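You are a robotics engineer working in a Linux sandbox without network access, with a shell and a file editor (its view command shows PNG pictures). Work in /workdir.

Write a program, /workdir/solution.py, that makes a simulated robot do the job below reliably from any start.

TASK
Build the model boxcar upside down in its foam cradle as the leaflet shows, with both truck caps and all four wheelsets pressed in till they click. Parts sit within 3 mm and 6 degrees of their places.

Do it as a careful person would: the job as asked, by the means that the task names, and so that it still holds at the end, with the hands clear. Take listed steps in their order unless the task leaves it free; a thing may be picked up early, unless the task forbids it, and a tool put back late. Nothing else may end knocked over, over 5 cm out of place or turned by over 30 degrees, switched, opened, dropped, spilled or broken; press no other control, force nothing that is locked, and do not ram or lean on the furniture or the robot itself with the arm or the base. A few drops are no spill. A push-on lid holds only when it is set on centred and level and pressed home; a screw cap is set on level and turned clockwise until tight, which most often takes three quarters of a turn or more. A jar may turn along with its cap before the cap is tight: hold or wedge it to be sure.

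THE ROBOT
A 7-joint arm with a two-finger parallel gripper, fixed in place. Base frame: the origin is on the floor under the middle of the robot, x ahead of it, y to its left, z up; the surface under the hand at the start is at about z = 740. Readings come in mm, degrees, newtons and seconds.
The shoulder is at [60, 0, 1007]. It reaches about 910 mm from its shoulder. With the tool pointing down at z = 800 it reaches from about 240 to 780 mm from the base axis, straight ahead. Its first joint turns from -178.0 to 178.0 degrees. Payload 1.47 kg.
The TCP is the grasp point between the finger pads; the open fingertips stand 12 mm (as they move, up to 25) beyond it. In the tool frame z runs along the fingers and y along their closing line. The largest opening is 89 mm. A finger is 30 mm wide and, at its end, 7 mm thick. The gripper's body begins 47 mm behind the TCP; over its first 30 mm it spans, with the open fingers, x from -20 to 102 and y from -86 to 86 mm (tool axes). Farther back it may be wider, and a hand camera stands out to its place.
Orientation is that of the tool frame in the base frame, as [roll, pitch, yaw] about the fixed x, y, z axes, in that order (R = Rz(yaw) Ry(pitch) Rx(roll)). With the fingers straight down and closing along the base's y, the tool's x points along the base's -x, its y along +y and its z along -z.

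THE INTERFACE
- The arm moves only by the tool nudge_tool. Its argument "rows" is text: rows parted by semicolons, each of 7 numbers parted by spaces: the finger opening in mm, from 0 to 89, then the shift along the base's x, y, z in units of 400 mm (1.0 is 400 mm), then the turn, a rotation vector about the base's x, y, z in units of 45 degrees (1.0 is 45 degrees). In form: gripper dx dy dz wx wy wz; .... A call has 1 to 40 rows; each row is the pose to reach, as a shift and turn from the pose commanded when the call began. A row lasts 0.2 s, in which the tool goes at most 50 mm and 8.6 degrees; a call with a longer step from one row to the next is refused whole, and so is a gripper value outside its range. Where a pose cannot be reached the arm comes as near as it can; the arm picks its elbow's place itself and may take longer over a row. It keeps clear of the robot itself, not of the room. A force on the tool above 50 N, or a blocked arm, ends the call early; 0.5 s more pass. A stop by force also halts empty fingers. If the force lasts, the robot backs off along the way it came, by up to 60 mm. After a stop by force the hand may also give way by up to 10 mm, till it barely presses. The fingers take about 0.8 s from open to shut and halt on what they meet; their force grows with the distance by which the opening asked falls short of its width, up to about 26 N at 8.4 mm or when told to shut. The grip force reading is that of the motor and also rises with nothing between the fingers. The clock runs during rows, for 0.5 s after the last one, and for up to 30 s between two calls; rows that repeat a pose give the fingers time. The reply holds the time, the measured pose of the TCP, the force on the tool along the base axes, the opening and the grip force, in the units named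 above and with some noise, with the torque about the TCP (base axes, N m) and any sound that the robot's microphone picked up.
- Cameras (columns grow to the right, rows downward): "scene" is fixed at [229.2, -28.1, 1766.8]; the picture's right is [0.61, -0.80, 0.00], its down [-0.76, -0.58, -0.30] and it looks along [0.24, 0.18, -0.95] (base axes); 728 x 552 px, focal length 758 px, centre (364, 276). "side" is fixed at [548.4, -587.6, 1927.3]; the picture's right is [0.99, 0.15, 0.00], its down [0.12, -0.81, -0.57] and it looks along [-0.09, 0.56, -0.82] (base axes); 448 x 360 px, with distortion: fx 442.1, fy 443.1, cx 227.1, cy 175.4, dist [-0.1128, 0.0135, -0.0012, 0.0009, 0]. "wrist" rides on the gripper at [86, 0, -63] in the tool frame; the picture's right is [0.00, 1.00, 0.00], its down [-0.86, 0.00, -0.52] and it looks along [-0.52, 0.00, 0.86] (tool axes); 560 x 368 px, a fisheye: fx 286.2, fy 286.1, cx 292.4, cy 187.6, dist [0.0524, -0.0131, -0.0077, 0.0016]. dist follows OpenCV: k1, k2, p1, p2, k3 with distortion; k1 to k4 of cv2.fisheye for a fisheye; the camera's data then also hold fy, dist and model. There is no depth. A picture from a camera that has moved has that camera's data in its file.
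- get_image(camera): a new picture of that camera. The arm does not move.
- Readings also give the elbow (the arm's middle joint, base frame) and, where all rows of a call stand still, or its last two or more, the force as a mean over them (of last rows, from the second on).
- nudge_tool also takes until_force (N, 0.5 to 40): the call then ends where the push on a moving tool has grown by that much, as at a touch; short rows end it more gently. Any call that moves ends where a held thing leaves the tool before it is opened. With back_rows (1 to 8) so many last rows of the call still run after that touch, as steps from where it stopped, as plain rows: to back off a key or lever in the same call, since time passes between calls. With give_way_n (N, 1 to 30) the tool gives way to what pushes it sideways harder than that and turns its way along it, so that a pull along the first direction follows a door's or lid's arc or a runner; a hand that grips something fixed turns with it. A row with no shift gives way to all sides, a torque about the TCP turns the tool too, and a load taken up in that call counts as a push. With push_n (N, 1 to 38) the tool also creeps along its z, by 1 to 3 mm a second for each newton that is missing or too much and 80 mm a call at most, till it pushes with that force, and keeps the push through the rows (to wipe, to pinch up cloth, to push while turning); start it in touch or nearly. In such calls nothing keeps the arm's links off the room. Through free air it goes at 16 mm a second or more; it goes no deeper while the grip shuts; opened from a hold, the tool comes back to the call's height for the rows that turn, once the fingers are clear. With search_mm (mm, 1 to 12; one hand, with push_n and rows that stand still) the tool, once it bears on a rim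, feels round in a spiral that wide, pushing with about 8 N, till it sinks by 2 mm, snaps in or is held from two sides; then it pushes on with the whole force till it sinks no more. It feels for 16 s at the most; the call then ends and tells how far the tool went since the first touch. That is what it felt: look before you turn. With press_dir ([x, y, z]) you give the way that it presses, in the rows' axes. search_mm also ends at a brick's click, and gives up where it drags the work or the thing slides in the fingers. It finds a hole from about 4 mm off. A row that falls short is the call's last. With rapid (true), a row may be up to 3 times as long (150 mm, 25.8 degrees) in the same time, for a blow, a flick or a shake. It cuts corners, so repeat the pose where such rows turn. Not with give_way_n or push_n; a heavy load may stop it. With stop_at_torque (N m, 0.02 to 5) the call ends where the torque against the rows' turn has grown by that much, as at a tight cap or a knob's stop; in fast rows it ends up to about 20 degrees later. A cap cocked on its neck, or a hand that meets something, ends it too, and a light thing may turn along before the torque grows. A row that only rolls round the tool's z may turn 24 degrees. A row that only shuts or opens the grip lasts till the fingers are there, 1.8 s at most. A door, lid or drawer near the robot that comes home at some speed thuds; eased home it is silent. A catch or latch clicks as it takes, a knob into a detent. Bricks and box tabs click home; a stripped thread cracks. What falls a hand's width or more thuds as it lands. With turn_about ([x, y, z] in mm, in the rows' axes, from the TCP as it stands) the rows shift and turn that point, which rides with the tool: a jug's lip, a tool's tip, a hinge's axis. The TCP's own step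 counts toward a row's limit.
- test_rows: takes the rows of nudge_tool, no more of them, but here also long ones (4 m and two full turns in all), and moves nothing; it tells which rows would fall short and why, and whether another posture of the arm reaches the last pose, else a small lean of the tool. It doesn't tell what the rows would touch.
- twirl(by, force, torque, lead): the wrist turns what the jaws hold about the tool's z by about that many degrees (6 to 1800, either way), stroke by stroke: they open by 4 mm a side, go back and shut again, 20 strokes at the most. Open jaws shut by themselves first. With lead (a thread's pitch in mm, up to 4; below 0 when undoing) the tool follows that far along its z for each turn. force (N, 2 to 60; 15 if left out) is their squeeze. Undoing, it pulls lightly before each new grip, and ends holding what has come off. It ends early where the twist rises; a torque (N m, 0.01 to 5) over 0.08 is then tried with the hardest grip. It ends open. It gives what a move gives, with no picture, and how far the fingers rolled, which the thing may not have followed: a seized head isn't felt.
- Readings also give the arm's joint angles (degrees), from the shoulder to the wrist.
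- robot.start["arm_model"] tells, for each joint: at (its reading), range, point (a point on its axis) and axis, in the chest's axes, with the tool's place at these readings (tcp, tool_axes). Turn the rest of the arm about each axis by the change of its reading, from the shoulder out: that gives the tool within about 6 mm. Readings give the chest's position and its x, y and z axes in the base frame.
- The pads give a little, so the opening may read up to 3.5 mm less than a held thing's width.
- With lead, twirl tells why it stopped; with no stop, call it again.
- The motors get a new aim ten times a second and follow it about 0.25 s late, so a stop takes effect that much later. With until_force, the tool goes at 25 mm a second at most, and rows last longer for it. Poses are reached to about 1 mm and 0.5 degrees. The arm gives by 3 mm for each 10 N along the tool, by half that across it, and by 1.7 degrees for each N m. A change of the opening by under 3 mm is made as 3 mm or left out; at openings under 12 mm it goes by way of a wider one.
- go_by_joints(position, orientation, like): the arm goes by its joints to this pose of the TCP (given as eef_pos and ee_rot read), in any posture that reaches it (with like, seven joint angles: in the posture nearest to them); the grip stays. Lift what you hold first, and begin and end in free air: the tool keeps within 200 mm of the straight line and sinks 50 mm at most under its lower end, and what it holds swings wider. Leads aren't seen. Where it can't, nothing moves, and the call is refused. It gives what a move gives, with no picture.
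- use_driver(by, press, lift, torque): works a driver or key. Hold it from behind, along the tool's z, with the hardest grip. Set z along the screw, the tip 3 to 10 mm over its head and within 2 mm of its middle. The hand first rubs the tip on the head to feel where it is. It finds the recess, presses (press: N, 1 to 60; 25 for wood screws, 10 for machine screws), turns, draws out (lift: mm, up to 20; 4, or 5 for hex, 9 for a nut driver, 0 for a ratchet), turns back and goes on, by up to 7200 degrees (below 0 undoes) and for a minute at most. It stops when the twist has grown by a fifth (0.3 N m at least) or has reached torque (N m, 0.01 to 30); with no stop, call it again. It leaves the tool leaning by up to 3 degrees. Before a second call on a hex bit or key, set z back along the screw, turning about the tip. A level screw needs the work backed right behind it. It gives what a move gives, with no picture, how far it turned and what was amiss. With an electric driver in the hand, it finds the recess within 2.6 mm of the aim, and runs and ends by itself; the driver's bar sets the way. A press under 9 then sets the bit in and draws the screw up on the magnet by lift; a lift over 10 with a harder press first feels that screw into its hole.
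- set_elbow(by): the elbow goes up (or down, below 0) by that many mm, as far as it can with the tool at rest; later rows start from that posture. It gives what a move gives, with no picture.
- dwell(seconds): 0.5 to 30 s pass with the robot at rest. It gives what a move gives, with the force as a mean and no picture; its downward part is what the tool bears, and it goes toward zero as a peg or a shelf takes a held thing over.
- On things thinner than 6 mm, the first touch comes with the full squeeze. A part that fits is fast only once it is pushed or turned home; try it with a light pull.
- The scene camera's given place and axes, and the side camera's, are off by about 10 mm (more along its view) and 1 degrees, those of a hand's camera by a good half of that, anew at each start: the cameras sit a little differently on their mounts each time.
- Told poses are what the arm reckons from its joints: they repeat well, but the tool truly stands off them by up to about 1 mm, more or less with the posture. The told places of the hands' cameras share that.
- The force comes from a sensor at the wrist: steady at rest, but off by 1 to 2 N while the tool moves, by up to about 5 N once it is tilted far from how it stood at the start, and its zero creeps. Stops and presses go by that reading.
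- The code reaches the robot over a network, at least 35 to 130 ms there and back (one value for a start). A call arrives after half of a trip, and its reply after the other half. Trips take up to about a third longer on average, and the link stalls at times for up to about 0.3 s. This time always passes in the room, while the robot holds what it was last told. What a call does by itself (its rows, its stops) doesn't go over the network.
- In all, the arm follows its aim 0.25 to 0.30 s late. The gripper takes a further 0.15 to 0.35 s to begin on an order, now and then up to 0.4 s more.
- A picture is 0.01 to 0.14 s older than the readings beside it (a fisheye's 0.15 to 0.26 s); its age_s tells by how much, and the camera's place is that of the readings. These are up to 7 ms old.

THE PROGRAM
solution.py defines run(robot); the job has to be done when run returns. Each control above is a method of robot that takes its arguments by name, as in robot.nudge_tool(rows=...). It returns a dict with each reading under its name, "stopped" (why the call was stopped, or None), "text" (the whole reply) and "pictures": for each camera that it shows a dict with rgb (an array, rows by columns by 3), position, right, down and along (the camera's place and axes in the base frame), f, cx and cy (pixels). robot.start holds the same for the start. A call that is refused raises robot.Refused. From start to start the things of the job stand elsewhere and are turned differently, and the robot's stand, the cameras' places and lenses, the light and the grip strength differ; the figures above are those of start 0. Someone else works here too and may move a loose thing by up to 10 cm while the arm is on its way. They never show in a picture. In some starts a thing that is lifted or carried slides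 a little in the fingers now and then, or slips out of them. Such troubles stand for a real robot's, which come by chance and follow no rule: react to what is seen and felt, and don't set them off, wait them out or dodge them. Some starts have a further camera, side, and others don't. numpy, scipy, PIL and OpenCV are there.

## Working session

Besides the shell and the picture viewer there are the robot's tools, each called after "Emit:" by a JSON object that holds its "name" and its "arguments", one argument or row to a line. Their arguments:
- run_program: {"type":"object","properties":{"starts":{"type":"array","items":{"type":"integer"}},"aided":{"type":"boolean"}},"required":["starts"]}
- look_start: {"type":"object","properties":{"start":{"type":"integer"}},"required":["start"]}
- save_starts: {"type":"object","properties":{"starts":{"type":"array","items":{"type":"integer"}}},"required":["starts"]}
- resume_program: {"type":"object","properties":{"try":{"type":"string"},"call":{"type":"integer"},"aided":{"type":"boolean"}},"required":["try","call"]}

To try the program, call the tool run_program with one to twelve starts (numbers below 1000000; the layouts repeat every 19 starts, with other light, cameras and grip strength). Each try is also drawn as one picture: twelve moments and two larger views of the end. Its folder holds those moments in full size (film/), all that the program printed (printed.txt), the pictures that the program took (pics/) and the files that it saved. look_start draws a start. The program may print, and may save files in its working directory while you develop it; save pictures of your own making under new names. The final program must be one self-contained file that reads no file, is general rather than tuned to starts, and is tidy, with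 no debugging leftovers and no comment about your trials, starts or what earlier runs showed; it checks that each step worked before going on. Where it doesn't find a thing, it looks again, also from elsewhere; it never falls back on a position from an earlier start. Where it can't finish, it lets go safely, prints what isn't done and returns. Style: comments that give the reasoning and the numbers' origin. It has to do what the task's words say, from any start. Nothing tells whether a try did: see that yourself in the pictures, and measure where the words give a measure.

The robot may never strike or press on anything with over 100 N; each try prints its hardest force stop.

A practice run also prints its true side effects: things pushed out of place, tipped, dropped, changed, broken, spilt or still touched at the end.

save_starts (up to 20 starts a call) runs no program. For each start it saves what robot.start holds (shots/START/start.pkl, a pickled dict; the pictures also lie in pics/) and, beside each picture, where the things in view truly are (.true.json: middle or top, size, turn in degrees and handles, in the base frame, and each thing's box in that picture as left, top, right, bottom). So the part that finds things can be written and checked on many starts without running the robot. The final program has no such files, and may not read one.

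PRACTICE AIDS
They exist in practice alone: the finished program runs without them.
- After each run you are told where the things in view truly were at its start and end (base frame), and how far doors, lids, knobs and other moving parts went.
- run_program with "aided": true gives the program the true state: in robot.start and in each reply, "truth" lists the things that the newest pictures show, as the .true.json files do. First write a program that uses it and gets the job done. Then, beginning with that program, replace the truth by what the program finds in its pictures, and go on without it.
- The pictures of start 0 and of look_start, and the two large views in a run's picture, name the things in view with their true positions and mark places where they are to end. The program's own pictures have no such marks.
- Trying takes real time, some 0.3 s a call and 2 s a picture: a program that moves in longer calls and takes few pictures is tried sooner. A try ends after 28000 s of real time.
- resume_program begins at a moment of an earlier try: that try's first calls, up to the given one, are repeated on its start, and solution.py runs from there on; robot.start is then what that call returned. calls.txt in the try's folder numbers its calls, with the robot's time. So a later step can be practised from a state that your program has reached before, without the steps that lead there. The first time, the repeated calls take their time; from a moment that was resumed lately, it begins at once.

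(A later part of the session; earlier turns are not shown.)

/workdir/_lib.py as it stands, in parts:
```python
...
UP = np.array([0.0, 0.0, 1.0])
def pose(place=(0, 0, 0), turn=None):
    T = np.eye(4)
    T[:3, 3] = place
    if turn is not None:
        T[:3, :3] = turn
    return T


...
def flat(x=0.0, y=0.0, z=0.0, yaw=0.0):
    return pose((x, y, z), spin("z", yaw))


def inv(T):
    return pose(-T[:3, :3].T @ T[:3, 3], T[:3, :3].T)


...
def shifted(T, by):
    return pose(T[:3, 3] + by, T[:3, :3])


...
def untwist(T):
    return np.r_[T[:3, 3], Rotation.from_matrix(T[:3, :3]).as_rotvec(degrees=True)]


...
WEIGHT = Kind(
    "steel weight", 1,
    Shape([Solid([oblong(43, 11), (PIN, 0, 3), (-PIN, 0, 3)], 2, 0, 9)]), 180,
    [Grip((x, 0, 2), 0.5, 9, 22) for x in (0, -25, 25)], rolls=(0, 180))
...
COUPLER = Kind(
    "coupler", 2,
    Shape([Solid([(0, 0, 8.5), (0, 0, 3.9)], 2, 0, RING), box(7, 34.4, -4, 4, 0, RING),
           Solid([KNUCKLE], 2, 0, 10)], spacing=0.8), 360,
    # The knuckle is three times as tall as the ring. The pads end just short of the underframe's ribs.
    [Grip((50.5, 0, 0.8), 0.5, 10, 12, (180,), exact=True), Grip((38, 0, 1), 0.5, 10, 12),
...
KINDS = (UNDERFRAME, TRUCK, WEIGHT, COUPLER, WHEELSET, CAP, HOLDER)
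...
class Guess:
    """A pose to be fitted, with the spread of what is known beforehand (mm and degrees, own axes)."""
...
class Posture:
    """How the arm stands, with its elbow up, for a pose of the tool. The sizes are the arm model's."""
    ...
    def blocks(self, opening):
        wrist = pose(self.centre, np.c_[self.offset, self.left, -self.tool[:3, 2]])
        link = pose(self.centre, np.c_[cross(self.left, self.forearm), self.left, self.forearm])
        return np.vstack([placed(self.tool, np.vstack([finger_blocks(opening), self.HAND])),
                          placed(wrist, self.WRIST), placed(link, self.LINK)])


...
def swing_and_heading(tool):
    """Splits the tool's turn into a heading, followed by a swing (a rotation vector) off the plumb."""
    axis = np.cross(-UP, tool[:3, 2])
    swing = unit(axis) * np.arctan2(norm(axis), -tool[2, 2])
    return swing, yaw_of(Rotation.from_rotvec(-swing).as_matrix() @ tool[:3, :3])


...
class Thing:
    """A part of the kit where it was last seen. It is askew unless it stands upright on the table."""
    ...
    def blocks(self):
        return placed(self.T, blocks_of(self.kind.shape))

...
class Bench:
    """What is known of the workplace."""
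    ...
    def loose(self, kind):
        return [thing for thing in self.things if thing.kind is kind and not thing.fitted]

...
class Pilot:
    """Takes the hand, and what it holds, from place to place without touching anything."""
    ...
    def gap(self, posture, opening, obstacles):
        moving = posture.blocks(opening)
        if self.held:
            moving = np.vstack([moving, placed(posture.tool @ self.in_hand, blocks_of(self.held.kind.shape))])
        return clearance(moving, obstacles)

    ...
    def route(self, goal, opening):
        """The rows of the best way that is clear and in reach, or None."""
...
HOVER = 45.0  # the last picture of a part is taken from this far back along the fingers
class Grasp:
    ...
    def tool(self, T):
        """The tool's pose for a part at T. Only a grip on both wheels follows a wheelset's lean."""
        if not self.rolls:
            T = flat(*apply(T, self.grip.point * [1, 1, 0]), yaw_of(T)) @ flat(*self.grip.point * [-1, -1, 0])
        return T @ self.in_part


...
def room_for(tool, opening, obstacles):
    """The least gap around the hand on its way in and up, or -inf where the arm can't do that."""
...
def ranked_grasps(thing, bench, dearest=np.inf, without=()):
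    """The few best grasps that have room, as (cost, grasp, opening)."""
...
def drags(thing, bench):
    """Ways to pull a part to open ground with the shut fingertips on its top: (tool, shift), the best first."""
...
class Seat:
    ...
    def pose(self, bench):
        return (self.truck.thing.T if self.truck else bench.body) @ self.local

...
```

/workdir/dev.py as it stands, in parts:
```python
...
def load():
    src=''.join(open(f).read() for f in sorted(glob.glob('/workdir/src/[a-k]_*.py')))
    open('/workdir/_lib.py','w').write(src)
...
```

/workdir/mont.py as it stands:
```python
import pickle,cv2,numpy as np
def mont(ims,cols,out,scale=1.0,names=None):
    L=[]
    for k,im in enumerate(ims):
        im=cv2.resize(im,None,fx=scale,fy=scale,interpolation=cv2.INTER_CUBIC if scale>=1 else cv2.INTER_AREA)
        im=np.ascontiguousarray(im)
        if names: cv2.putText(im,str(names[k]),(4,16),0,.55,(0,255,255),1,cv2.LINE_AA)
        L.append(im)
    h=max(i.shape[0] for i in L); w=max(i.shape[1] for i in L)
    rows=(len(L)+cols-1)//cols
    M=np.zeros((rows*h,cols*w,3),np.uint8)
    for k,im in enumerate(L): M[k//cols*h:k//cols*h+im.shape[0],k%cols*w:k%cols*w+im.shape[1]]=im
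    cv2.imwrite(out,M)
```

Emit:
{"name": "run_program", "arguments": {
  "starts": [200,201,202,203,204,205,206,207,208,209,210,211]
}}

```text
start 200: the program ran to its end; ended at 1179 s after 697 calls; force stops 0; side effects: none; picture: runs/022_start200/film.png
truly, at the start (base frame, mm): steel weight middle [317.0, 541.0, 744.0], turned -171.0 degrees; underframe middle [476.0, 372.0, 746.0], turned -45.0 degrees; knuckle coupler middle [453.0, 552.0, 745.0], turned 127.0 degrees; truck frame middle [658.0, 62.0, 748.0], turned 33.0 degrees; knuckle coupler middle [380.0, 360.0, 745.0], turned -46.0 degrees; truck frame middle [772.0, -23.0, 748.0], turned -164.0 degrees; truck cap middle [367.0, 467.0, 745.0], turned 110.0 degrees; wheelset middle [868.0, 158.0, 750.0], turned 114.0 degrees; wheelset middle [752.0, 249.0, 750.0], turned -85.0 degrees; truck cap middle [438.0, 335.0, 745.0], turned -36.0 degrees; wheelset middle [757.0, 163.0, 750.0], turned 175.0 degrees; wheelset middle [599.0, 230.0, 750.0], turned -160.0 degrees; boxcar body middle [601.0, 375.0, 785.0], turned -45.0 degrees; boxcar leaflet middle [701.0, 475.0, 885.0], turned -45.0 degrees; wheelset holder middle [700.0, 120.0, 743.0], turned -45.0 degrees
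truly, at the end (base frame, mm): steel weight middle [603.0, 375.0, 808.0], turned -45.0 degrees; underframe middle [602.0, 375.0, 810.0], turned 135.0 degrees; knuckle coupler middle [533.0, 445.0, 813.0], turned 135.0 degrees; truck frame middle [546.0, 432.0, 819.0], turned 133.0 degrees; knuckle coupler middle [672.0, 305.0, 813.0], turned -48.0 degrees; truck frame middle [660.0, 318.0, 819.0], turned 100.0 degrees; truck cap middle [546.0, 431.0, 822.0], turned -166.0 degrees; wheelset middle [580.0, 269.0, 750.0], turned -75.0 degrees; wheelset middle [535.0, 311.0, 750.0], turned -105.0 degrees; truck cap middle [659.0, 318.0, 822.0], turned -100.0 degrees; wheelset middle [533.0, 445.0, 822.0], turned -47.0 degrees; wheelset middle [558.0, 419.0, 822.0], turned -47.0 degrees; boxcar body middle [602.0, 375.0, 785.0], turned -45.0 degrees; boxcar leaflet middle [701.0, 475.0, 885.0], turned -45.0 degrees; wheelset holder middle [700.0, 120.0, 743.0], turned -45.0 degrees
LOST coupler 104 [-118.99 -141.76   72.06]
TROUBLE the wheelset at the right end would not go home 2
cpu 222 calls 697 pics 133

start 201: the program ran to its end; ended at 927 s after 480 calls; force stops 0; side effects: none; picture: runs/022_start201/film.png
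truly, at the start (base frame, mm): steel weight middle [415.0, 292.0, 744.0], turned 129.0 degrees; underframe middle [529.0, 123.0, 746.0], turned 160.0 degrees; knuckle coupler middle [432.0, 521.0, 745.0], turned -2.0 degrees; truck frame middle [729.0, 89.0, 748.0], turned -3.0 degrees; knuckle coupler middle [416.0, 437.0, 745.0], turned -151.0 degrees; truck frame middle [843.0, 101.0, 748.0], turned 72.0 degrees; truck cap middle [346.0, 443.0, 745.0], turned 143.0 degrees; wheelset middle [684.0, -72.0, 751.0], turned -12.0 degrees; wheelset middle [904.0, -3.0, 750.0], turned -46.0 degrees; truck cap middle [282.0, 316.0, 745.0], turned -163.0 degrees; wheelset middle [598.0, -25.0, 750.0], turned -6.0 degrees; wheelset middle [779.0, -145.0, 750.0], turned -39.0 degrees; boxcar body middle [601.0, 233.0, 785.0], turned -45.0 degrees; boxcar leaflet middle [701.0, 334.0, 885.0], turned -45.0 degrees
truly, at the end (base frame, mm): steel weight middle [602.0, 234.0, 808.0], turned 135.0 degrees; underframe middle [602.0, 234.0, 810.0], turned -45.0 degrees; knuckle coupler middle [672.0, 164.0, 813.0], turned -45.0 degrees; truck frame middle [546.0, 290.0, 819.0], turned 134.0 degrees; knuckle coupler middle [532.0, 303.0, 813.0], turned 136.0 degrees; truck frame middle [659.0, 177.0, 819.0], turned -45.0 degrees; truck cap middle [659.0, 177.0, 822.0], turned 51.0 degrees; wheelset middle [671.0, 165.0, 822.0], turned 135.0 degrees; wheelset middle [646.0, 190.0, 822.0], turned 135.0 degrees; truck cap middle [546.0, 290.0, 822.0], turned -88.0 degrees; wheelset middle [558.0, 277.0, 822.0], turned 134.0 degrees; wheelset middle [533.0, 303.0, 822.0], turned 135.0 degrees; boxcar body middle [602.0, 234.0, 785.0], turned -45.0 degrees; boxcar leaflet middle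 [701.0, 334.0, 885.0], turned -45.0 degrees; wheelset holder middle [703.0, -14.0, 743.0], turned -42.0 degrees; medium stone pier middle [902.0, -95.0, 782.0], turned -45.0 degrees
LOST wheelset 322 [ -97.87 -139.84   77.06]
cpu 143 calls 480 pics 78

start 202: the program ran to its end; ended at 881 s after 469 calls; force stops 0; side effects: none; picture: runs/022_start202/film.png
truly, at the start (base frame, mm): steel weight middle [417.0, 11.0, 744.0], turned -123.0 degrees; underframe middle [353.0, -168.0, 746.0], turned -92.0 degrees; knuckle coupler middle [312.0, -2.0, 745.0], turned -37.0 degrees; truck frame middle [456.0, -396.0, 748.0], turned 81.0 degrees; knuckle coupler middle [259.0, -61.0, 745.0], turned -90.0 degrees; truck frame middle [438.0, -497.0, 748.0], turned 27.0 degrees; truck cap middle [540.0, 67.0, 745.0], turned -95.0 degrees; wheelset middle [339.0, -340.0, 750.0], turned 91.0 degrees; wheelset middle [560.0, -524.0, 750.0], turned -45.0 degrees; truck cap middle [345.0, 145.0, 745.0], turned 165.0 degrees; wheelset middle [281.0, -212.0, 750.0], turned -74.0 degrees; wheelset middle [286.0, -595.0, 750.0], turned 102.0 degrees; boxcar leaflet middle [581.0, -210.0, 885.0], turned -90.0 degrees; boxcar body middle [440.0, -210.0, 785.0], turned -90.0 degrees; wheelset holder middle [330.0, -460.0, 743.0], turned -90.0 degrees
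truly, at the end (base frame, mm): steel weight middle [441.0, -211.0, 808.0], turned -90.0 degrees; underframe middle [441.0, -210.0, 810.0], turned -90.0 degrees; knuckle coupler middle [441.0, -112.0, 813.0], turned 90.0 degrees; truck frame middle [441.0, -290.0, 819.0], turned 90.0 degrees; knuckle coupler middle [441.0, -310.0, 813.0], turned -90.0 degrees; truck frame middle [441.0, -131.0, 819.0], turned 92.0 degrees; truck cap middle [441.0, -131.0, 822.0], turned -103.0 degrees; wheelset middle [440.0, -113.0, 822.0], turned -88.0 degrees; wheelset middle [441.0, -308.0, 822.0], turned -91.0 degrees; truck cap middle [441.0, -291.0, 822.0], turned 153.0 degrees; wheelset middle [441.0, -149.0, 822.0], turned 91.0 degrees; wheelset middle [441.0, -272.0, 822.0], turned 90.0 degrees; boxcar body middle [441.0, -211.0, 785.0], turned -90.0 degrees; boxcar leaflet middle [581.0, -210.0, 885.0], turned -90.0 degrees; wheelset holder middle [330.0, -460.0, 743.0], turned -90.0 degrees; medium stone pier middle [420.0, -655.0, 782.0], turned -90.0 degrees
cpu 149 calls 469 pics 76

start 203: the program ran to its end; ended at 245 s after 121 calls; force stops 0; side effects: none; picture: runs/022_start203/film.png
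truly, at the start (base frame, mm): steel weight middle [161.0, 480.0, 744.0], turned 58.0 degrees; underframe middle [301.0, 279.0, 746.0], turned -35.0 degrees; knuckle coupler middle [341.0, 345.0, 745.0], turned 122.0 degrees; truck frame middle [745.0, 206.0, 748.0], turned 105.0 degrees; knuckle coupler middle [82.0, 492.0, 745.0], turned -76.0 degrees; truck frame middle [628.0, 233.0, 748.0], turned 134.0 degrees; truck cap middle [191.0, 389.0, 745.0], turned -39.0 degrees; wheelset middle [455.0, 71.0, 750.0], turned 48.0 degrees; wheelset middle [539.0, 211.0, 750.0], turned -19.0 degrees; truck cap middle [208.0, 703.0, 745.0], turned -19.0 degrees; wheelset middle [596.0, 20.0, 750.0], turned -48.0 degrees; wheelset middle [647.0, 64.0, 750.0], turned -61.0 degrees; boxcar leaflet middle [489.0, 475.0, 885.0], turned -45.0 degrees; boxcar body middle [389.0, 375.0, 785.0], turned -45.0 degrees; wheelset holder middle [488.0, 120.0, 743.0], turned -45.0 degrees
truly, at the end (base frame, mm): steel weight middle [389.0, 376.0, 808.0], turned 135.0 degrees; underframe middle [389.0, 375.0, 810.0], turned 135.0 degrees; knuckle coupler middle [341.0, 345.0, 745.0], turned 122.0 degrees; truck frame middle [745.0, 206.0, 748.0], turned 105.0 degrees; knuckle coupler middle [319.0, 445.0, 813.0], turned 135.0 degrees; truck frame middle [628.0, 233.0, 748.0], turned 134.0 degrees; truck cap middle [191.0, 389.0, 745.0], turned -39.0 degrees; wheelset middle [455.0, 71.0, 750.0], turned 48.0 degrees; wheelset middle [539.0, 211.0, 750.0], turned -19.0 degrees; truck cap middle [208.0, 703.0, 745.0], turned -19.0 degrees; wheelset middle [596.0, 20.0, 750.0], turned -48.0 degrees; wheelset middle [647.0, 64.0, 750.0], turned -61.0 degrees; boxcar body middle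 [389.0, 375.0, 785.0], turned -45.0 degrees; boxcar leaflet middle [489.0, 475.0, 885.0], turned -45.0 degrees; wheelset holder middle [488.0, 120.0, 743.0], turned -45.0 degrees; medium stone pier middle [689.0, 46.0, 782.0], turned -45.0 degrees
TROUBLE the hand has no room to take the coupler 9
cpu 82 calls 121 pics 25

start 204: the program ran to its end; ended at 43 s after 34 calls; force stops 0; side effects: none; picture: runs/022_start204/film.png
truly, at the start (base frame, mm): steel weight middle [456.0, 463.0, 744.0], turned 71.0 degrees; underframe middle [459.0, 45.0, 746.0], turned -43.0 degrees; knuckle coupler middle [440.0, 323.0, 745.0], turned 61.0 degrees; truck frame middle [698.0, 67.0, 748.0], turned 100.0 degrees; knuckle coupler middle [256.0, 340.0, 745.0], turned 131.0 degrees; truck frame middle [800.0, 7.0, 748.0], turned -21.0 degrees; truck cap middle [328.0, 302.0, 745.0], turned 56.0 degrees; wheelset middle [541.0, 79.0, 750.0], turned -130.0 degrees; wheelset middle [827.0, -79.0, 750.0], turned -158.0 degrees; truck cap middle [393.0, 475.0, 745.0], turned 121.0 degrees; wheelset middle [419.0, 203.0, 750.0], turned 47.0 degrees; wheelset middle [695.0, -149.0, 750.0], turned 7.0 degrees; boxcar body middle [566.0, 198.0, 785.0], turned -45.0 degrees; boxcar leaflet middle [666.0, 298.0, 885.0], turned -45.0 degrees
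truly, at the end (base frame, mm): steel weight middle [456.0, 463.0, 744.0], turned 71.0 degrees; underframe middle [459.0, 45.0, 746.0], turned -43.0 degrees; knuckle coupler middle [440.0, 323.0, 745.0], turned 61.0 degrees; truck frame middle [698.0, 67.0, 748.0], turned 100.0 degrees; knuckle coupler middle [256.0, 340.0, 745.0], turned 131.0 degrees; truck frame middle [800.0, 7.0, 748.0], turned -21.0 degrees; truck cap middle [328.0, 302.0, 745.0], turned 56.0 degrees; wheelset middle [541.0, 79.0, 750.0], turned -130.0 degrees; wheelset middle [827.0, -79.0, 750.0], turned -158.0 degrees; truck cap middle [393.0, 475.0, 745.0], turned 121.0 degrees; wheelset middle [419.0, 203.0, 750.0], turned 47.0 degrees; wheelset middle [695.0, -149.0, 750.0], turned 7.0 degrees; medium stone pier middle [866.0, -131.0, 782.0], turned -45.0 degrees; tall stone pier middle [916.0, -81.0, 790.0], turned -45.0 degrees; wheelset holder middle [665.0, -56.0, 743.0], turned -45.0 degrees; stone abutment middle [824.0, -187.0, 770.0], turned -45.0 degrees
TROUBLE there is no clear way to the steel weight 12
cpu 55 calls 34 pics 9

start 205: the program ran to its end; ended at 806 s after 429 calls; force stops 0; side effects: none; picture: runs/022_start205/film.png
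truly, at the start (base frame, mm): steel weight middle [570.0, 407.0, 744.0], turned 17.0 degrees; underframe middle [425.0, 79.0, 746.0], turned -77.0 degrees; knuckle coupler middle [378.0, 410.0, 745.0], turned -1.0 degrees; truck frame middle [651.0, -243.0, 748.0], turned -1.0 degrees; knuckle coupler middle [385.0, 333.0, 745.0], turned 139.0 degrees; truck frame middle [601.0, -155.0, 748.0], turned 155.0 degrees; truck cap middle [459.0, 444.0, 745.0], turned 33.0 degrees; wheelset middle [506.0, -227.0, 750.0], turned 88.0 degrees; wheelset middle [378.0, -111.0, 750.0], turned -163.0 degrees; truck cap middle [401.0, 267.0, 745.0], turned 133.0 degrees; wheelset middle [512.0, -137.0, 750.0], turned 66.0 degrees; wheelset middle [392.0, -241.0, 750.0], turned -147.0 degrees; boxcar body middle [540.0, 90.0, 785.0], turned -90.0 degrees; boxcar leaflet middle [668.0, 120.0, 885.0], turned -90.0 degrees; wheelset holder middle [430.0, -160.0, 743.0], turned -90.0 degrees
truly, at the end (base frame, mm): steel weight middle [541.0, 90.0, 808.0], turned 90.0 degrees; underframe middle [541.0, 90.0, 810.0], turned 90.0 degrees; knuckle coupler middle [541.0, -8.0, 813.0], turned -90.0 degrees; truck frame middle [541.0, 170.0, 819.0], turned -89.0 degrees; knuckle coupler middle [541.0, 189.0, 813.0], turned 90.0 degrees; truck frame middle [541.0, 10.0, 819.0], turned 92.0 degrees; truck cap middle [541.0, 10.0, 822.0], turned 40.0 degrees; wheelset middle [541.0, 188.0, 822.0], turned -89.0 degrees; wheelset middle [541.0, 152.0, 822.0], turned -89.0 degrees; truck cap middle [541.0, 170.0, 823.0], turned -171.0 degrees; wheelset middle [542.0, -8.0, 822.0], turned -88.0 degrees; wheelset middle [540.0, 28.0, 822.0], turned 92.0 degrees; boxcar body middle [541.0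, 90.0, 785.0], turned -90.0 degrees; boxcar leaflet middle [668.0, 120.0, 885.0], turned -90.0 degrees; wheelset holder middle [430.0, -160.0, 743.0], turned -90.0 degrees; medium stone pier middle [520.0, -355.0, 782.0], turned -90.0 degrees
cpu 128 calls 429 pics 70

start 206: the program ran to its end; ended at 884 s after 468 calls; force stops 0; side effects: none; picture: runs/022_start206/film.png
truly, at the start (base frame, mm): steel weight middle [388.0, 266.0, 744.0], turned -167.0 degrees; underframe middle [480.0, 103.0, 746.0], turned -39.0 degrees; knuckle coupler middle [323.0, 402.0, 745.0], turned 80.0 degrees; truck frame middle [728.0, 29.0, 748.0], turned -66.0 degrees; knuckle coupler middle [358.0, 520.0, 745.0], turned 86.0 degrees; truck frame middle [860.0, 71.0, 748.0], turned -90.0 degrees; truck cap middle [217.0, 336.0, 745.0], turned 172.0 degrees; wheelset middle [619.0, -77.0, 750.0], turned -135.0 degrees; wheelset middle [717.0, -200.0, 750.0], turned -20.0 degrees; truck cap middle [449.0, 220.0, 745.0], turned 151.0 degrees; wheelset middle [790.0, -90.0, 750.0], turned 139.0 degrees; wheelset middle [764.0, -156.0, 750.0], turned -97.0 degrees; wheelset holder middle [665.0, -56.0, 743.0], turned -45.0 degrees; boxcar body middle [566.0, 198.0, 785.0], turned -45.0 degrees; boxcar leaflet middle [670.0, 277.0, 885.0], turned -46.0 degrees
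truly, at the end (base frame, mm): steel weight middle [566.0, 199.0, 808.0], turned -45.0 degrees; underframe middle [566.0, 199.0, 810.0], turned 135.0 degrees; knuckle coupler middle [497.0, 268.0, 813.0], turned 135.0 degrees; truck frame middle [510.0, 255.0, 819.0], turned 135.0 degrees; knuckle coupler middle [636.0, 129.0, 813.0], turned -45.0 degrees; truck frame middle [623.0, 142.0, 819.0], turned -46.0 degrees; truck cap middle [510.0, 255.0, 822.0], turned -93.0 degrees; wheelset middle [522.0, 242.0, 822.0], turned -45.0 degrees; wheelset middle [497.0, 268.0, 822.0], turned 135.0 degrees; truck cap middle [623.0, 142.0, 822.0], turned -146.0 degrees; wheelset middle [610.0, 154.0, 822.0], turned 134.0 degrees; wheelset middle [636.0, 129.0, 822.0], turned 134.0 degrees; boxcar body middle [567.0, 198.0, 785.0], turned -45.0 degrees; boxcar leaflet middle [670.0, 277.0, 885.0], turned -46.0 degrees; wheelset holder middle [665.0, -56.0, 743.0], turned -45.0 degrees; medium stone pier middle [866.0, -131.0, 782.0], turned -45.0 degrees
cpu 137 calls 468 pics 74

start 207: the program ran to its end; ended at 861 s after 467 calls; force stops 0; side effects: none; picture: runs/022_start207/film.png
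truly, at the start (base frame, mm): steel weight middle [311.0, 474.0, 744.0], turned 59.0 degrees; underframe middle [379.0, 181.0, 746.0], turned 133.0 degrees; knuckle coupler middle [266.0, 293.0, 745.0], turned 86.0 degrees; truck frame middle [739.0, 95.0, 748.0], turned -27.0 degrees; knuckle coupler middle [416.0, 39.0, 745.0], turned 143.0 degrees; truck frame middle [657.0, 39.0, 748.0], turned -43.0 degrees; truck cap middle [179.0, 300.0, 745.0], turned -83.0 degrees; wheelset middle [686.0, -160.0, 750.0], turned -2.0 degrees; wheelset middle [603.0, -148.0, 750.0], turned -87.0 degrees; truck cap middle [331.0, 138.0, 745.0], turned 15.0 degrees; wheelset middle [831.0, 43.0, 750.0], turned -100.0 degrees; wheelset middle [799.0, -42.0, 750.0], turned -165.0 degrees; hinge middle [183.0, 658.0, 1101.0], turned -37.0 degrees
truly, at the end (base frame, mm): steel weight middle [496.0, 199.0, 808.0], turned 135.0 degrees; underframe middle [496.0, 198.0, 810.0], turned -45.0 degrees; knuckle coupler middle [566.0, 129.0, 813.0], turned -45.0 degrees; truck frame middle [552.0, 142.0, 819.0], turned -45.0 degrees; knuckle coupler middle [426.0, 268.0, 813.0], turned 136.0 degrees; truck frame middle [439.0, 255.0, 819.0], turned 135.0 degrees; truck cap middle [553.0, 142.0, 822.0], turned 177.0 degrees; wheelset middle [427.0, 268.0, 822.0], turned 135.0 degrees; wheelset middle [452.0, 242.0, 822.0], turned 135.0 degrees; truck cap middle [439.0, 255.0, 823.0], turned 125.0 degrees; wheelset middle [539.0, 155.0, 822.0], turned -44.0 degrees; wheelset middle [565.0, 129.0, 822.0], turned 135.0 degrees; boxcar body middle [496.0, 199.0, 785.0], turned -45.0 degrees; boxcar leaflet middle [578.0, 306.0, 885.0], turned -45.0 degrees; wheelset holder middle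 [594.0, -56.0, 743.0], turned -45.0 degrees; medium stone pier middle [796.0, -131.0, 782.0], turned -45.0 degrees
cpu 136 calls 467 pics 75

start 208: the program ran to its end; ended at 864 s after 473 calls; force stops 0; side effects: none; picture: runs/022_start208/film.png
truly, at the start (base frame, mm): steel weight middle [271.0, 543.0, 744.0], turned 51.0 degrees; underframe middle [353.0, 301.0, 746.0], turned 129.0 degrees; knuckle coupler middle [346.0, 461.0, 745.0], turned -19.0 degrees; truck frame middle [652.0, 144.0, 748.0], turned 113.0 degrees; knuckle coupler middle [330.0, 412.0, 745.0], turned -51.0 degrees; truck frame middle [806.0, 112.0, 748.0], turned 177.0 degrees; truck cap middle [269.0, 421.0, 745.0], turned 79.0 degrees; wheelset middle [719.0, 188.0, 750.0], turned -8.0 degrees; wheelset middle [540.0, 181.0, 751.0], turned 103.0 degrees; truck cap middle [395.0, 499.0, 745.0], turned 63.0 degrees; wheelset middle [596.0, 217.0, 750.0], turned 176.0 degrees; wheelset middle [473.0, 169.0, 750.0], turned -151.0 degrees; wheelset holder middle [594.0, 85.0, 743.0], turned -45.0 degrees; boxcar body middle [495.0, 340.0, 785.0], turned -45.0 degrees; stone abutment middle [753.0, -46.0, 770.0], turned -45.0 degrees; track signal middle [732.0, -117.0, 781.0], turned -135.0 degrees
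truly, at the end (base frame, mm): steel weight middle [496.0, 340.0, 808.0], turned 135.0 degrees; underframe middle [496.0, 340.0, 810.0], turned 135.0 degrees; knuckle coupler middle [426.0, 410.0, 813.0], turned 135.0 degrees; truck frame middle [439.0, 396.0, 819.0], turned -45.0 degrees; knuckle coupler middle [566.0, 270.0, 813.0], turned -45.0 degrees; truck frame middle [552.0, 283.0, 819.0], turned 134.0 degrees; truck cap middle [439.0, 397.0, 823.0], turned 172.0 degrees; wheelset middle [426.0, 409.0, 822.0], turned 136.0 degrees; wheelset middle [452.0, 383.0, 822.0], turned -45.0 degrees; truck cap middle [552.0, 283.0, 822.0], turned 170.0 degrees; wheelset middle [539.0, 296.0, 822.0], turned 135.0 degrees; wheelset middle [564.0, 270.0, 822.0], turned 134.0 degrees; boxcar body middle [496.0, 340.0, 785.0], turned -45.0 degrees; boxcar leaflet middle [589.0, 438.0, 885.0], turned -45.0 degrees; wheelset holder middle [594.0, 85.0, 743.0], turned -45.0 degrees; medium stone pier middle [795.0, 11.0, 782.0], turned -45.0 degrees
LOST wheelset 315 [  39.95 -118.25   71.66]
cpu 150 calls 473 pics 78

start 209: the program ran to its end; ended at 901 s after 473 calls; force stops 0; side effects: none; picture: runs/022_start209/film.png
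truly, at the start (base frame, mm): steel weight middle [290.0, 265.0, 744.0], turned 55.0 degrees; underframe middle [389.0, 155.0, 746.0], turned -44.0 degrees; knuckle coupler middle [296.0, 353.0, 745.0], turned 63.0 degrees; truck frame middle [711.0, 74.0, 748.0], turned -12.0 degrees; knuckle coupler middle [243.0, 385.0, 745.0], turned 44.0 degrees; truck frame middle [472.0, -42.0, 748.0], turned -61.0 degrees; truck cap middle [416.0, 206.0, 745.0], turned 50.0 degrees; wheelset middle [803.0, 37.0, 750.0], turned 28.0 degrees; wheelset middle [610.0, 55.0, 750.0], turned -15.0 degrees; truck cap middle [347.0, 441.0, 745.0], turned -160.0 degrees; wheelset middle [677.0, -58.0, 750.0], turned 41.0 degrees; wheelset middle [566.0, -132.0, 750.0], turned -158.0 degrees; hinge middle [183.0, 658.0, 1101.0], turned -37.0 degrees
truly, at the end (base frame, mm): steel weight middle [496.0, 199.0, 808.0], turned 135.0 degrees; underframe middle [496.0, 199.0, 810.0], turned 135.0 degrees; knuckle coupler middle [565.0, 129.0, 813.0], turned -45.0 degrees; truck frame middle [552.0, 142.0, 819.0], turned -47.0 degrees; knuckle coupler middle [426.0, 268.0, 813.0], turned 135.0 degrees; truck frame middle [440.0, 255.0, 819.0], turned 135.0 degrees; truck cap middle [553.0, 142.0, 822.0], turned 141.0 degrees; wheelset middle [565.0, 129.0, 822.0], turned -47.0 degrees; wheelset middle [452.0, 242.0, 822.0], turned 135.0 degrees; truck cap middle [439.0, 255.0, 822.0], turned 180.0 degrees; wheelset middle [540.0, 155.0, 822.0], turned -47.0 degrees; wheelset middle [427.0, 268.0, 822.0], turned -45.0 degrees; boxcar body middle [496.0, 198.0, 785.0], turned -45.0 degrees; boxcar leaflet middle [572.0, 304.0, 885.0], turned -44.0 degrees; wheelset holder middle [594.0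, -56.0, 743.0], turned -45.0 degrees; medium stone pier middle [796.0, -131.0, 782.0], turned -45.0 degrees
cpu 150 calls 473 pics 76

start 210: the program ran to its end; ended at 904 s after 489 calls; force stops 0; side effects: none; picture: runs/022_start210/film.png
truly, at the start (base frame, mm): steel weight middle [318.0, 576.0, 744.0], turned -127.0 degrees; underframe middle [291.0, 287.0, 746.0], turned 162.0 degrees; knuckle coupler middle [69.0, 479.0, 745.0], turned 9.0 degrees; truck frame middle [567.0, 172.0, 748.0], turned 101.0 degrees; knuckle coupler middle [193.0, 568.0, 745.0], turned 155.0 degrees; truck frame middle [431.0, 74.0, 748.0], turned 124.0 degrees; truck cap middle [84.0, 424.0, 745.0], turned -176.0 degrees; wheelset middle [380.0, 136.0, 750.0], turned 16.0 degrees; wheelset middle [543.0, -9.0, 750.0], turned 58.0 degrees; truck cap middle [116.0, 626.0, 745.0], turned -66.0 degrees; wheelset middle [620.0, 54.0, 750.0], turned -150.0 degrees; wheelset middle [517.0, 222.0, 750.0], turned 131.0 degrees; hinge middle [77.0, 835.0, 1101.0], turned -37.0 degrees
truly, at the end (base frame, mm): steel weight middle [389.0, 377.0, 808.0], turned -45.0 degrees; underframe middle [389.0, 376.0, 810.0], turned -45.0 degrees; knuckle coupler middle [319.0, 446.0, 813.0], turned 135.0 degrees; truck frame middle [446.0, 320.0, 819.0], turned -48.0 degrees; knuckle coupler middle [458.0, 306.0, 813.0], turned -46.0 degrees; truck frame middle [332.0, 432.0, 819.0], turned -46.0 degrees; truck cap middle [332.0, 433.0, 822.0], turned -127.0 degrees; wheelset middle [458.0, 306.0, 822.0], turned -48.0 degrees; wheelset middle [345.0, 419.0, 822.0], turned 134.0 degrees; truck cap middle [445.0, 320.0, 822.0], turned 177.0 degrees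; wheelset middle [434.0, 333.0, 822.0], turned 132.0 degrees; wheelset middle [320.0, 445.0, 822.0], turned -46.0 degrees; boxcar body middle [389.0, 376.0, 785.0], turned -45.0 degrees; boxcar leaflet middle [543.0, 415.0, 885.0], turned -45.0 degrees; wheelset holder middle [488.0, 120.0, 743.0], turned -45.0 degrees; medium stone pier middle [689.0, 46.0, 782.0], turned -45.0 degrees
LOST steel weight 54 [-184.43   13.45   56.36]
LOST wheelset 314 [  67.88 -138.04   72.36]
cpu 153 calls 489 pics 79

start 211: the program ran to its end; ended at 808 s after 428 calls; force stops 0; side effects: none; picture: runs/022_start211/film.png
truly, at the start (base frame, mm): steel weight middle [343.0, 503.0, 744.0], turned 165.0 degrees; underframe middle [276.0, 288.0, 746.0], turned -50.0 degrees; knuckle coupler middle [270.0, 466.0, 745.0], turned -154.0 degrees; truck frame middle [762.0, 106.0, 748.0], turned 103.0 degrees; knuckle coupler middle [171.0, 419.0, 745.0], turned -136.0 degrees; truck frame middle [748.0, -17.0, 748.0], turned 86.0 degrees; truck cap middle [183.0, 284.0, 745.0], turned 168.0 degrees; wheelset middle [508.0, 19.0, 752.0], turned 90.0 degrees; wheelset middle [454.0, 60.0, 750.0], turned -149.0 degrees; truck cap middle [128.0, 358.0, 745.0], turned -30.0 degrees; wheelset middle [514.0, -56.0, 752.0], turned -31.0 degrees; wheelset middle [601.0, 17.0, 750.0], turned -169.0 degrees; boxcar leaflet middle [574.0, 306.0, 885.0], turned -47.0 degrees; boxcar body middle [460.0, 233.0, 785.0], turned -45.0 degrees
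truly, at the end (base frame, mm): steel weight middle [460.0, 234.0, 808.0], turned 134.0 degrees; underframe middle [460.0, 234.0, 810.0], turned -45.0 degrees; knuckle coupler middle [529.0, 164.0, 813.0], turned -44.0 degrees; truck frame middle [404.0, 290.0, 819.0], turned 135.0 degrees; knuckle coupler middle [390.0, 303.0, 813.0], turned 135.0 degrees; truck frame middle [516.0, 177.0, 819.0], turned -45.0 degrees; truck cap middle [404.0, 290.0, 822.0], turned -121.0 degrees; wheelset middle [528.0, 164.0, 822.0], turned -45.0 degrees; wheelset middle [416.0, 278.0, 822.0], turned -46.0 degrees; truck cap middle [516.0, 177.0, 822.0], turned -133.0 degrees; wheelset middle [391.0, 303.0, 822.0], turned 135.0 degrees; wheelset middle [503.0, 189.0, 822.0], turned 135.0 degrees; boxcar body middle [460.0, 233.0, 785.0], turned -45.0 degrees; boxcar leaflet middle [574.0, 306.0, 885.0], turned -47.0 degrees; wheelset holder middle [571.0, -51.0, 743.0], turned -47.0 degrees; medium stone pier middle [760.0, -95.0, 782.0], turned -45.0 degrees
cpu 124 calls 428 pics 66
```

```bash
cd /workdir && cat runs/022_start204/dev.txt; cut -c1-200 runs/022_start204/calls.txt | head -50; echo; tail -n 12 runs/022_start203/dev.txt; cat dev.py state.py
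```

```text
34 things [('wheelse', 0.74), ('truck f', 0.86), ('underfr', 0.68), ('truck f', 0.84), ('coupler', 0.85), ('wheelse', 0.8), ('wheelse', 0.78), ('steel w', 0.71), ('coupler', 0.79), ('wheelse', 0.75), ('wheelse', 0.72), ('truck c', 0.79), ('truck c', 0.69)] True
1 0.4 s test_rows
2 5.4 s nudge_tool
3 6.6 s nudge_tool
4 6.6 s get_image
5 7.0 s test_rows
6 10.1 s nudge_tool
7 10.1 s get_image
8 10.5 s test_rows
9 15.2 s nudge_tool
10 15.2 s get_image
11 15.8 s test_rows
12 18.0 s nudge_tool
13 20.6 s nudge_tool
14 24.2 s nudge_tool
15 25.4 s nudge_tool
16 27.6 s nudge_tool
17 27.9 s test_rows
18 31.1 s nudge_tool
19 31.1 s get_image
20 31.2 s test_rows
21 33.2 s nudge_tool
22 33.3 s get_image
23 33.4 s test_rows
24 35.6 s nudge_tool
25 35.6 s get_image
26 35.7 s test_rows
27 38.1 s nudge_tool
28 38.2 s get_image
29 38.3 s test_rows
30 40.5 s nudge_tool
31 40.5 s get_image
32 40.6 s test_rows
33 42.6 s nudge_tool
34 42.7 s get_image

95 measure slack [ 0.35  0.14 -0.19 -0.04] body 0.97 truck [] hand [-1.03 -0.   -0.43  0.   -1.86 -0.63] 0.89
95 off [-2.29 -0.99 31.15 -0.16  1.84 -0.38]
98 measure slack [ 0.45  0.13 -0.12 -0.03] body 0.97 truck [] hand [-1.19 -0.02 -0.09 -0.02 -1.61 -0.57] 0.92
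98 off [-0.62  0.45 18.98  0.06 -0.17 -0.33]
101 measure slack [ 0.44 -0.03 -0.13  0.03] body 0.82 truck [] hand [-1.19 -0.03 -0.11 -0.05 -1.64 -0.56] 0.91
101 off [-0.54  0.63 17.71  0.05 -0.13  0.11]
104 measure slack [ 0.41  0.06 -0.1   0.01] body 0.94 truck [] hand [-1.18 -0.02 -0.1  -0.03 -1.63 -0.56] 0.92
104 off [-1.08 -0.2  18.13  0.06 -0.16  0.15]
106 sunk coupler at the left end 0.95
112 check coupler at the left end slack [ 0.28  0.33 -0.04 -0.04] body 0.97 truck [] [ 0.02 -0.21  0.56  0.28  0.26  0.07] 0.92
117 approach coupler w54.5 turn 90 tilt 0 slide 12 skew 0 moved [-0.91 -1.15 -0.04  0.    0.   -0.23] agree 0.94 True
121 approach coupler w54.5 turn 90 tilt 0 slide 12 skew 0 moved [-0.48  1.35 -0.19 -0.   -0.    0.29] agree 0.95 True
import pickle,sys,glob
ns={}
def load():
    src=''.join(open(f).read() for f in sorted(glob.glob('/workdir/src/[a-k]_*.py')))
    open('/workdir/_lib.py','w').write(src)
load()
from _lib import *
from mont import mont
def mount_of(start):
    T=pose(start['eef_pos'],Rotation.from_euler('xyz',start['ee_rot'],degrees=True).as_matrix())
    return inv(T)@told_pose(start['pictures']['wrist'])
def draw(sightings,scale=3,gamma=.7,crop=True,margin=15):
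    v=sightings[0].view
    im=np.clip(255*(v.rgb/255)**gamma,0,255).astype('uint8')[:,:,::-1]
    im=cv2.resize(im,None,fx=scale,fy=scale,interpolation=cv2.INTER_CUBIC)
    U=[]
    for s in sightings:
        s.outline(); U.append(s.uv)
        for q,o in zip(s.uv,s.outer):
            cv2.circle(im,tuple((((q+.5)*scale-.5)*16).astype(int).tolist()),12,(0,255,0) if o else (255,255,0),-1,cv2.LINE_AA,4)
    U=np.vstack(U)
    if crop and len(U):
        a=np.maximum(U.min(0)-margin,0); b=U.max(0)+margin
        im=im[int(a[1]*scale):int(b[1]*scale),int(a[0]*scale):int(b[0]*scale)]
    return im
def shapefit(make,par,free,sightings,guesses,reaches=(4,3,2,1.5,1.5,1.2),sp=1.0):
    """joint fit of shape parameters and poses"""
    par=dict(par); p0=dict(par)
    at={g:slice(6*k,6*k+6) for k,g in enumerate(guesses)}; n=6*len(guesses); m=len(free)
    for reach in reaches:
        sh=make(**par); shs=[make(**{**par,k:par[k]+1e-4}) for k in free]
        H=np.diag(np.concatenate([g.spread**-2.0 for g in guesses]+[np.ones(m)/sp**2]))
        b=H@np.concatenate([untwist(inv(g.T)@g.prior) for g in guesses]+[[p0[k]-par[k] for k in free]])
        R=[]
        for s in sightings:
            mine=getattr(s,'vary',True)
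            if mine: s.shape=sh
            s.match(reach)
            r,w,sl=s.equations(.8*reach)
            J=np.zeros((len(r),n+m))
            for g,K in sl.items():
                if g in at: J[:,at[g]]=K
            T=s.in_camera(); eye=inv(T)[:3,3]
            if mine:
              for j,s2 in enumerate(shs):
                E=s2.all_edges(eye)
                if len(E)!=len(sh.all_edges(eye)): print('count',free[j]); continue
                J[:,n+j]=((s.view.project(apply(T,E[s.index,0]))-s.uv)*s.normals).sum(1)*1e4
            H+=J.T@(J*w[:,None]); b+=J.T@(w*r); R.append((r,w))
        d=np.linalg.solve(H,b)
        for g in guesses: g.T=g.T@twist(d[at[g]])
        for j,k in enumerate(free): par[k]+=d[n+j]
    sd=np.sqrt(np.diag(np.linalg.inv(H)))
    r=np.concatenate([x[0] for x in R]); w=np.concatenate([x[1] for x in R])
    print('rms',np.sqrt((r*r*w).sum()/w.sum()).round(3),' '.join('%s=%.2f(%.2f)'%(k,par[k],sd[n+j]) for j,k in enumerate(free)))
    sh=make(**par)
    for s in sightings:
        if getattr(s,'vary',True): s.shape=sh
    return par
np.set_printoptions(precision=2,suppress=True,linewidth=180)
NAMES={'steel weight':WEIGHT,'underframe':UNDERFRAME,'knuckle coupler':COUPLER,'truck frame':TRUCK,'truck cap':CAP,'wheelset':WHEELSET}
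def true_things(truth):
    out=[]
    for t in (truth['things'] if isinstance(truth,dict) else truth):
        k=NAMES.get(t['name'])
        if k: 
            T=flat(*t['centre'],t['yaw'])@pose(-k.middle); out.append(Thing(k,T))
    return out
def logviews(path):
    L=pickle.load(open(path+'/log.pkl','rb')); N=L['note']
    mount=Guess(N['mount'],[.01]*6); V=[]; w=L['start']['width']
    for k,(name,kw,r) in enumerate(L['log']):
        w=r.get('width',w)
        if name=='get_image' and kw['camera']=='wrist':
            p=r['pictures']['wrist']; v=View(p,told_pose(p)@inv(N['told']),mount,w); v.truth=r.get('truth'); v.call=k+1; V.append(v)
    return L,Bench(N['body']),V
def bgr(v,gamma=1): return np.clip(255*(v.rgb/255)**gamma,0,255).astype('uint8')[:,:,::-1].copy()
def wire(im,v,blocks,col=(0,255,0),scale=1):
    for b in np.reshape(blocks,(-1,4,3)):
        s=np.array(list(itertools.product((-1,1),repeat=3))); c=b[0]+s@b[1:]
        for i in range(8):
            for j in range(i):
                if (s[i]!=s[j]).sum()==1:
                    P=np.linspace(c[i],c[j],60); Pc=apply(inv(v.camera()),P); uv=v.pixels(P)[unit(Pc)[:,2]>.4]
                    cv2.polylines(im,[(((uv+.5)*scale-.5)*16).astype('int32')],False,col,1,cv2.LINE_AA,4)
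def recal(L,b,V):
    N=L['note']; mount=Guess(N['told'],[8,8,8,.6,.6,.6]); mount.T=N['mount'].copy()
    for v in V: v.mount=mount; v.slack=Guess(np.eye(4),[.4,.4,.4,.05,.05,.05])
    g=Guess(b.body,[30,30,.001,.001,.001,10]); S=[Sighting(v,BODY,g) for v in V]
    fit(S,[g,mount]+[v.slack for v in V],(3,3,2,1.5,1.5)); b.set_body(g.T); return [round(s.agreement(),2) for s in S]
def measured(path,call):
    """sightings as fitted in the run at this call"""
    L=pickle.load(open(path+'/log.pkl','rb')) if isinstance(path,str) else path
    N=L['note']; K={k.name:k for k in KINDS}
    c,slack,things,held,kind,isheld=[f for f in N['fits'] if f[0]==call][0]
    p=L['log'][c-1][2]['pictures']['wrist']; w=[r['width'] for _,_,r in L['log'][:c] if 'width' in r][-1]
    v=View(p,told_pose(p)@inv(N['told']),Guess(N['mount'],[.01]*6),w); v.slack.T=slack
    S=[Sighting(v,BODY,Guess(N['body'],[1e-3]*6))]+[Sighting(v,K[n].shape,Guess(T,[.3,.3,.05,.05,.05,1])) for T,n in things]
    if held is not None: S.append(Sighting(v,K[kind].shape,Guess(held,[3,.3,.5,.3,1,1]),held=bool(isheld)))
    for s in S: s.screens=[o for o in S if o is not s]
    return S
"""usage: state.py RUN CALL -> src/y_state.py with restore(robot) (dev only)"""
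import sys,pickle,numpy as np
run,call=sys.argv[1],int(sys.argv[2])
L=pickle.load(open(run+'/log.pkl','rb')); N=L['note']
r=lambda T:'None' if T is None else 'np.array(%s)'%np.round(T,7).tolist()
S=[s for s in N.get('states',[]) if s[0]<=call]
things=S[-1][1] if S else []
open('src/y_state.py','w').write(f'''
def restore(robot):
    if 'wrist' not in robot.start['pictures']: robot.start['pictures']['wrist'] = robot.get_image(camera='wrist')['pictures']['wrist']
    arm = Arm(robot); arm.told_mount = {r(N['told'])}; arm.mount = Guess({r(N['mount'])}, [.01] * 6)
    bench = Bench({r(N['body'])}); bench.leaflet = {r(N['leaflet'])}
    K = {{k.name: k for k in KINDS}}
    for n, T, score, fitted in [{', '.join('(%r, %s, %.2f, %r)'%(n,r(T),s,f) for n,T,s,f in things)}]:
        bench.things.append(Thing(K[n], T, score)); bench.things[-1].fitted = fitted
    NOTE['body'] = bench.body; NOTE['mount'] = arm.mount.T; NOTE['told'] = arm.told_mount; NOTE['leaflet'] = bench.leaflet
    return Pilot(arm, bench)
''')
```

View /workdir/runs/022_start204/film.png

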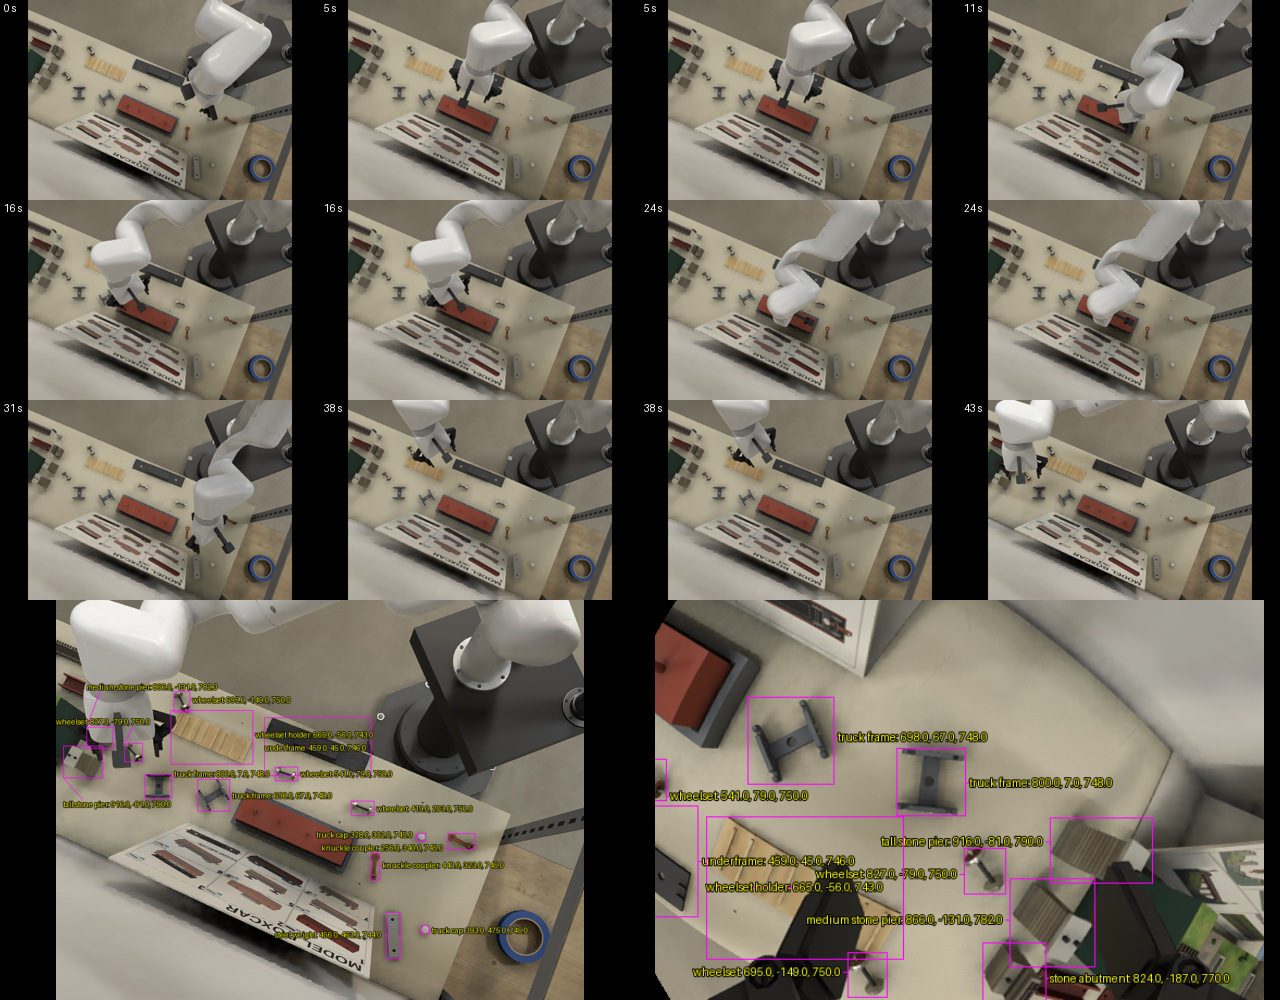

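```bash
cd /workdir && cat > t_route.py <<'E'
from dev import *
import _lib
_lib.dbg=print
K={k.name:k for k in KINDS}
class FakeArm:
    def __init__(s,r,N):
        s.tool=s.aim=pose(r['eef_pos'],Rotation.from_euler('xyz',r['ee_rot'],degrees=True).as_matrix()); s.wound=r['joint angles'][6]; s.width=r['width']; s.mount=Guess(N['mount'],[.01]*6)
    def can_follow(s,rows): return True
def world(run,call=None):
    L=pickle.load(open(run+'/log.pkl','rb')); N=L['note']; call=call or len(L['log'])
    b=Bench(N['body']); b.leaflet=N['leaflet']
    b.things=[Thing(K[n],T,s,f) for n,T,s,f in [s for s in N['states'] if s[0]<=call][-1][1]]
    r=[r for _,_,r in L['log'][:call] if 'eef_pos' in r][-1]
    return Pilot(FakeArm(r,N),b)
if __name__=='__main__':
    p=world('runs/022_start204'); b=p.bench; th=b.loose(WEIGHT)[0]
    print(untwist(inv(b.frame)@th.T),untwist(inv(b.frame)@b.leaflet))
    for c,g,o in ranked_grasps(th,b):
        hover=g.tool(th.T)@flat(z=-HOVER); print(round(c),g,o,untwist(inv(b.frame)@hover)[:3],swing_and_heading(hover),p.gap(Posture(hover),o,b.blocks()),room_for(g.tool(th.T),o,b.blocks([th])),Posture(hover).wind)
        print([ (h,round(p.gap(Posture(shifted(hover,h*UP)),o,b.blocks()),1),Posture(shifted(hover,h*UP)).sound) for h in (0,20,40,80,120,160)])
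        print(p.route(hover,o) is not None)
    p=world('runs/022_start203'); b=p.bench
    for th in b.loose(COUPLER):
        print(untwist(inv(b.frame)@th.T))
        for c,g,o in ranked_grasps(th,b): print(round(c),g,o,room_for(g.tool(th.T),o,b.blocks([th])))
        print(len(list(itertools.islice(drags(th,b),4))))
E
python t_route.py; tail -n 8 runs/022_start203/calls.txt
```

```text
[-264.61  109.93   -0.07   -0.      0.    115.61] [ 0.   75.    0.    0.   -0.    0.27]
219 w22 turn 0 tilt 12 slide -9 skew -30 48.7239199200323 [-255.61   63.87   72.18] (array([ 0.14, -0.16,  0.  ]), np.float64(40.6532435088338)) 8.819781610388844 1.3868127105481847 11.937917935989027
[(0, np.float64(8.8), np.True_), (20, np.float64(10.2), np.True_), (40, np.float64(10.2), np.True_), (80, np.float64(10.2), np.True_), (120, np.float64(10.2), np.True_), (160, np.float64(12.6), np.True_)]
False
233 w22 turn 0 tilt 12 slide -12 skew -30 48.7239199200323 [-255.84   60.88   72.18] (array([ 0.14, -0.16,  0.  ]), np.float64(40.6532435088338)) 10.24066707547044 1.6305680353235061 12.036234474218826
[(0, np.float64(10.2), np.True_), (20, np.float64(10.4), np.True_), (40, np.float64(10.4), np.True_), (80, np.float64(10.4), np.True_), (120, np.float64(10.4), np.True_), (160, np.float64(15.5), np.True_)]
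False
[  5.08 -58.5    0.09   0.    -0.   166.87]
198 w54.5 turn 90 tilt 0 slide 12 skew 0 66.5 0.584206127332159
198 w54.5 turn 90 tilt 0 slide 12 skew 0 60.5 1.2656340704369384
0
114 223.0 s nudge_tool
115 231.0 s nudge_tool
116 233.3 s nudge_tool
117 233.4 s get_image
118 237.3 s test_rows
119 242.7 s nudge_tool
120 244.4 s nudge_tool
121 244.5 s get_image
```

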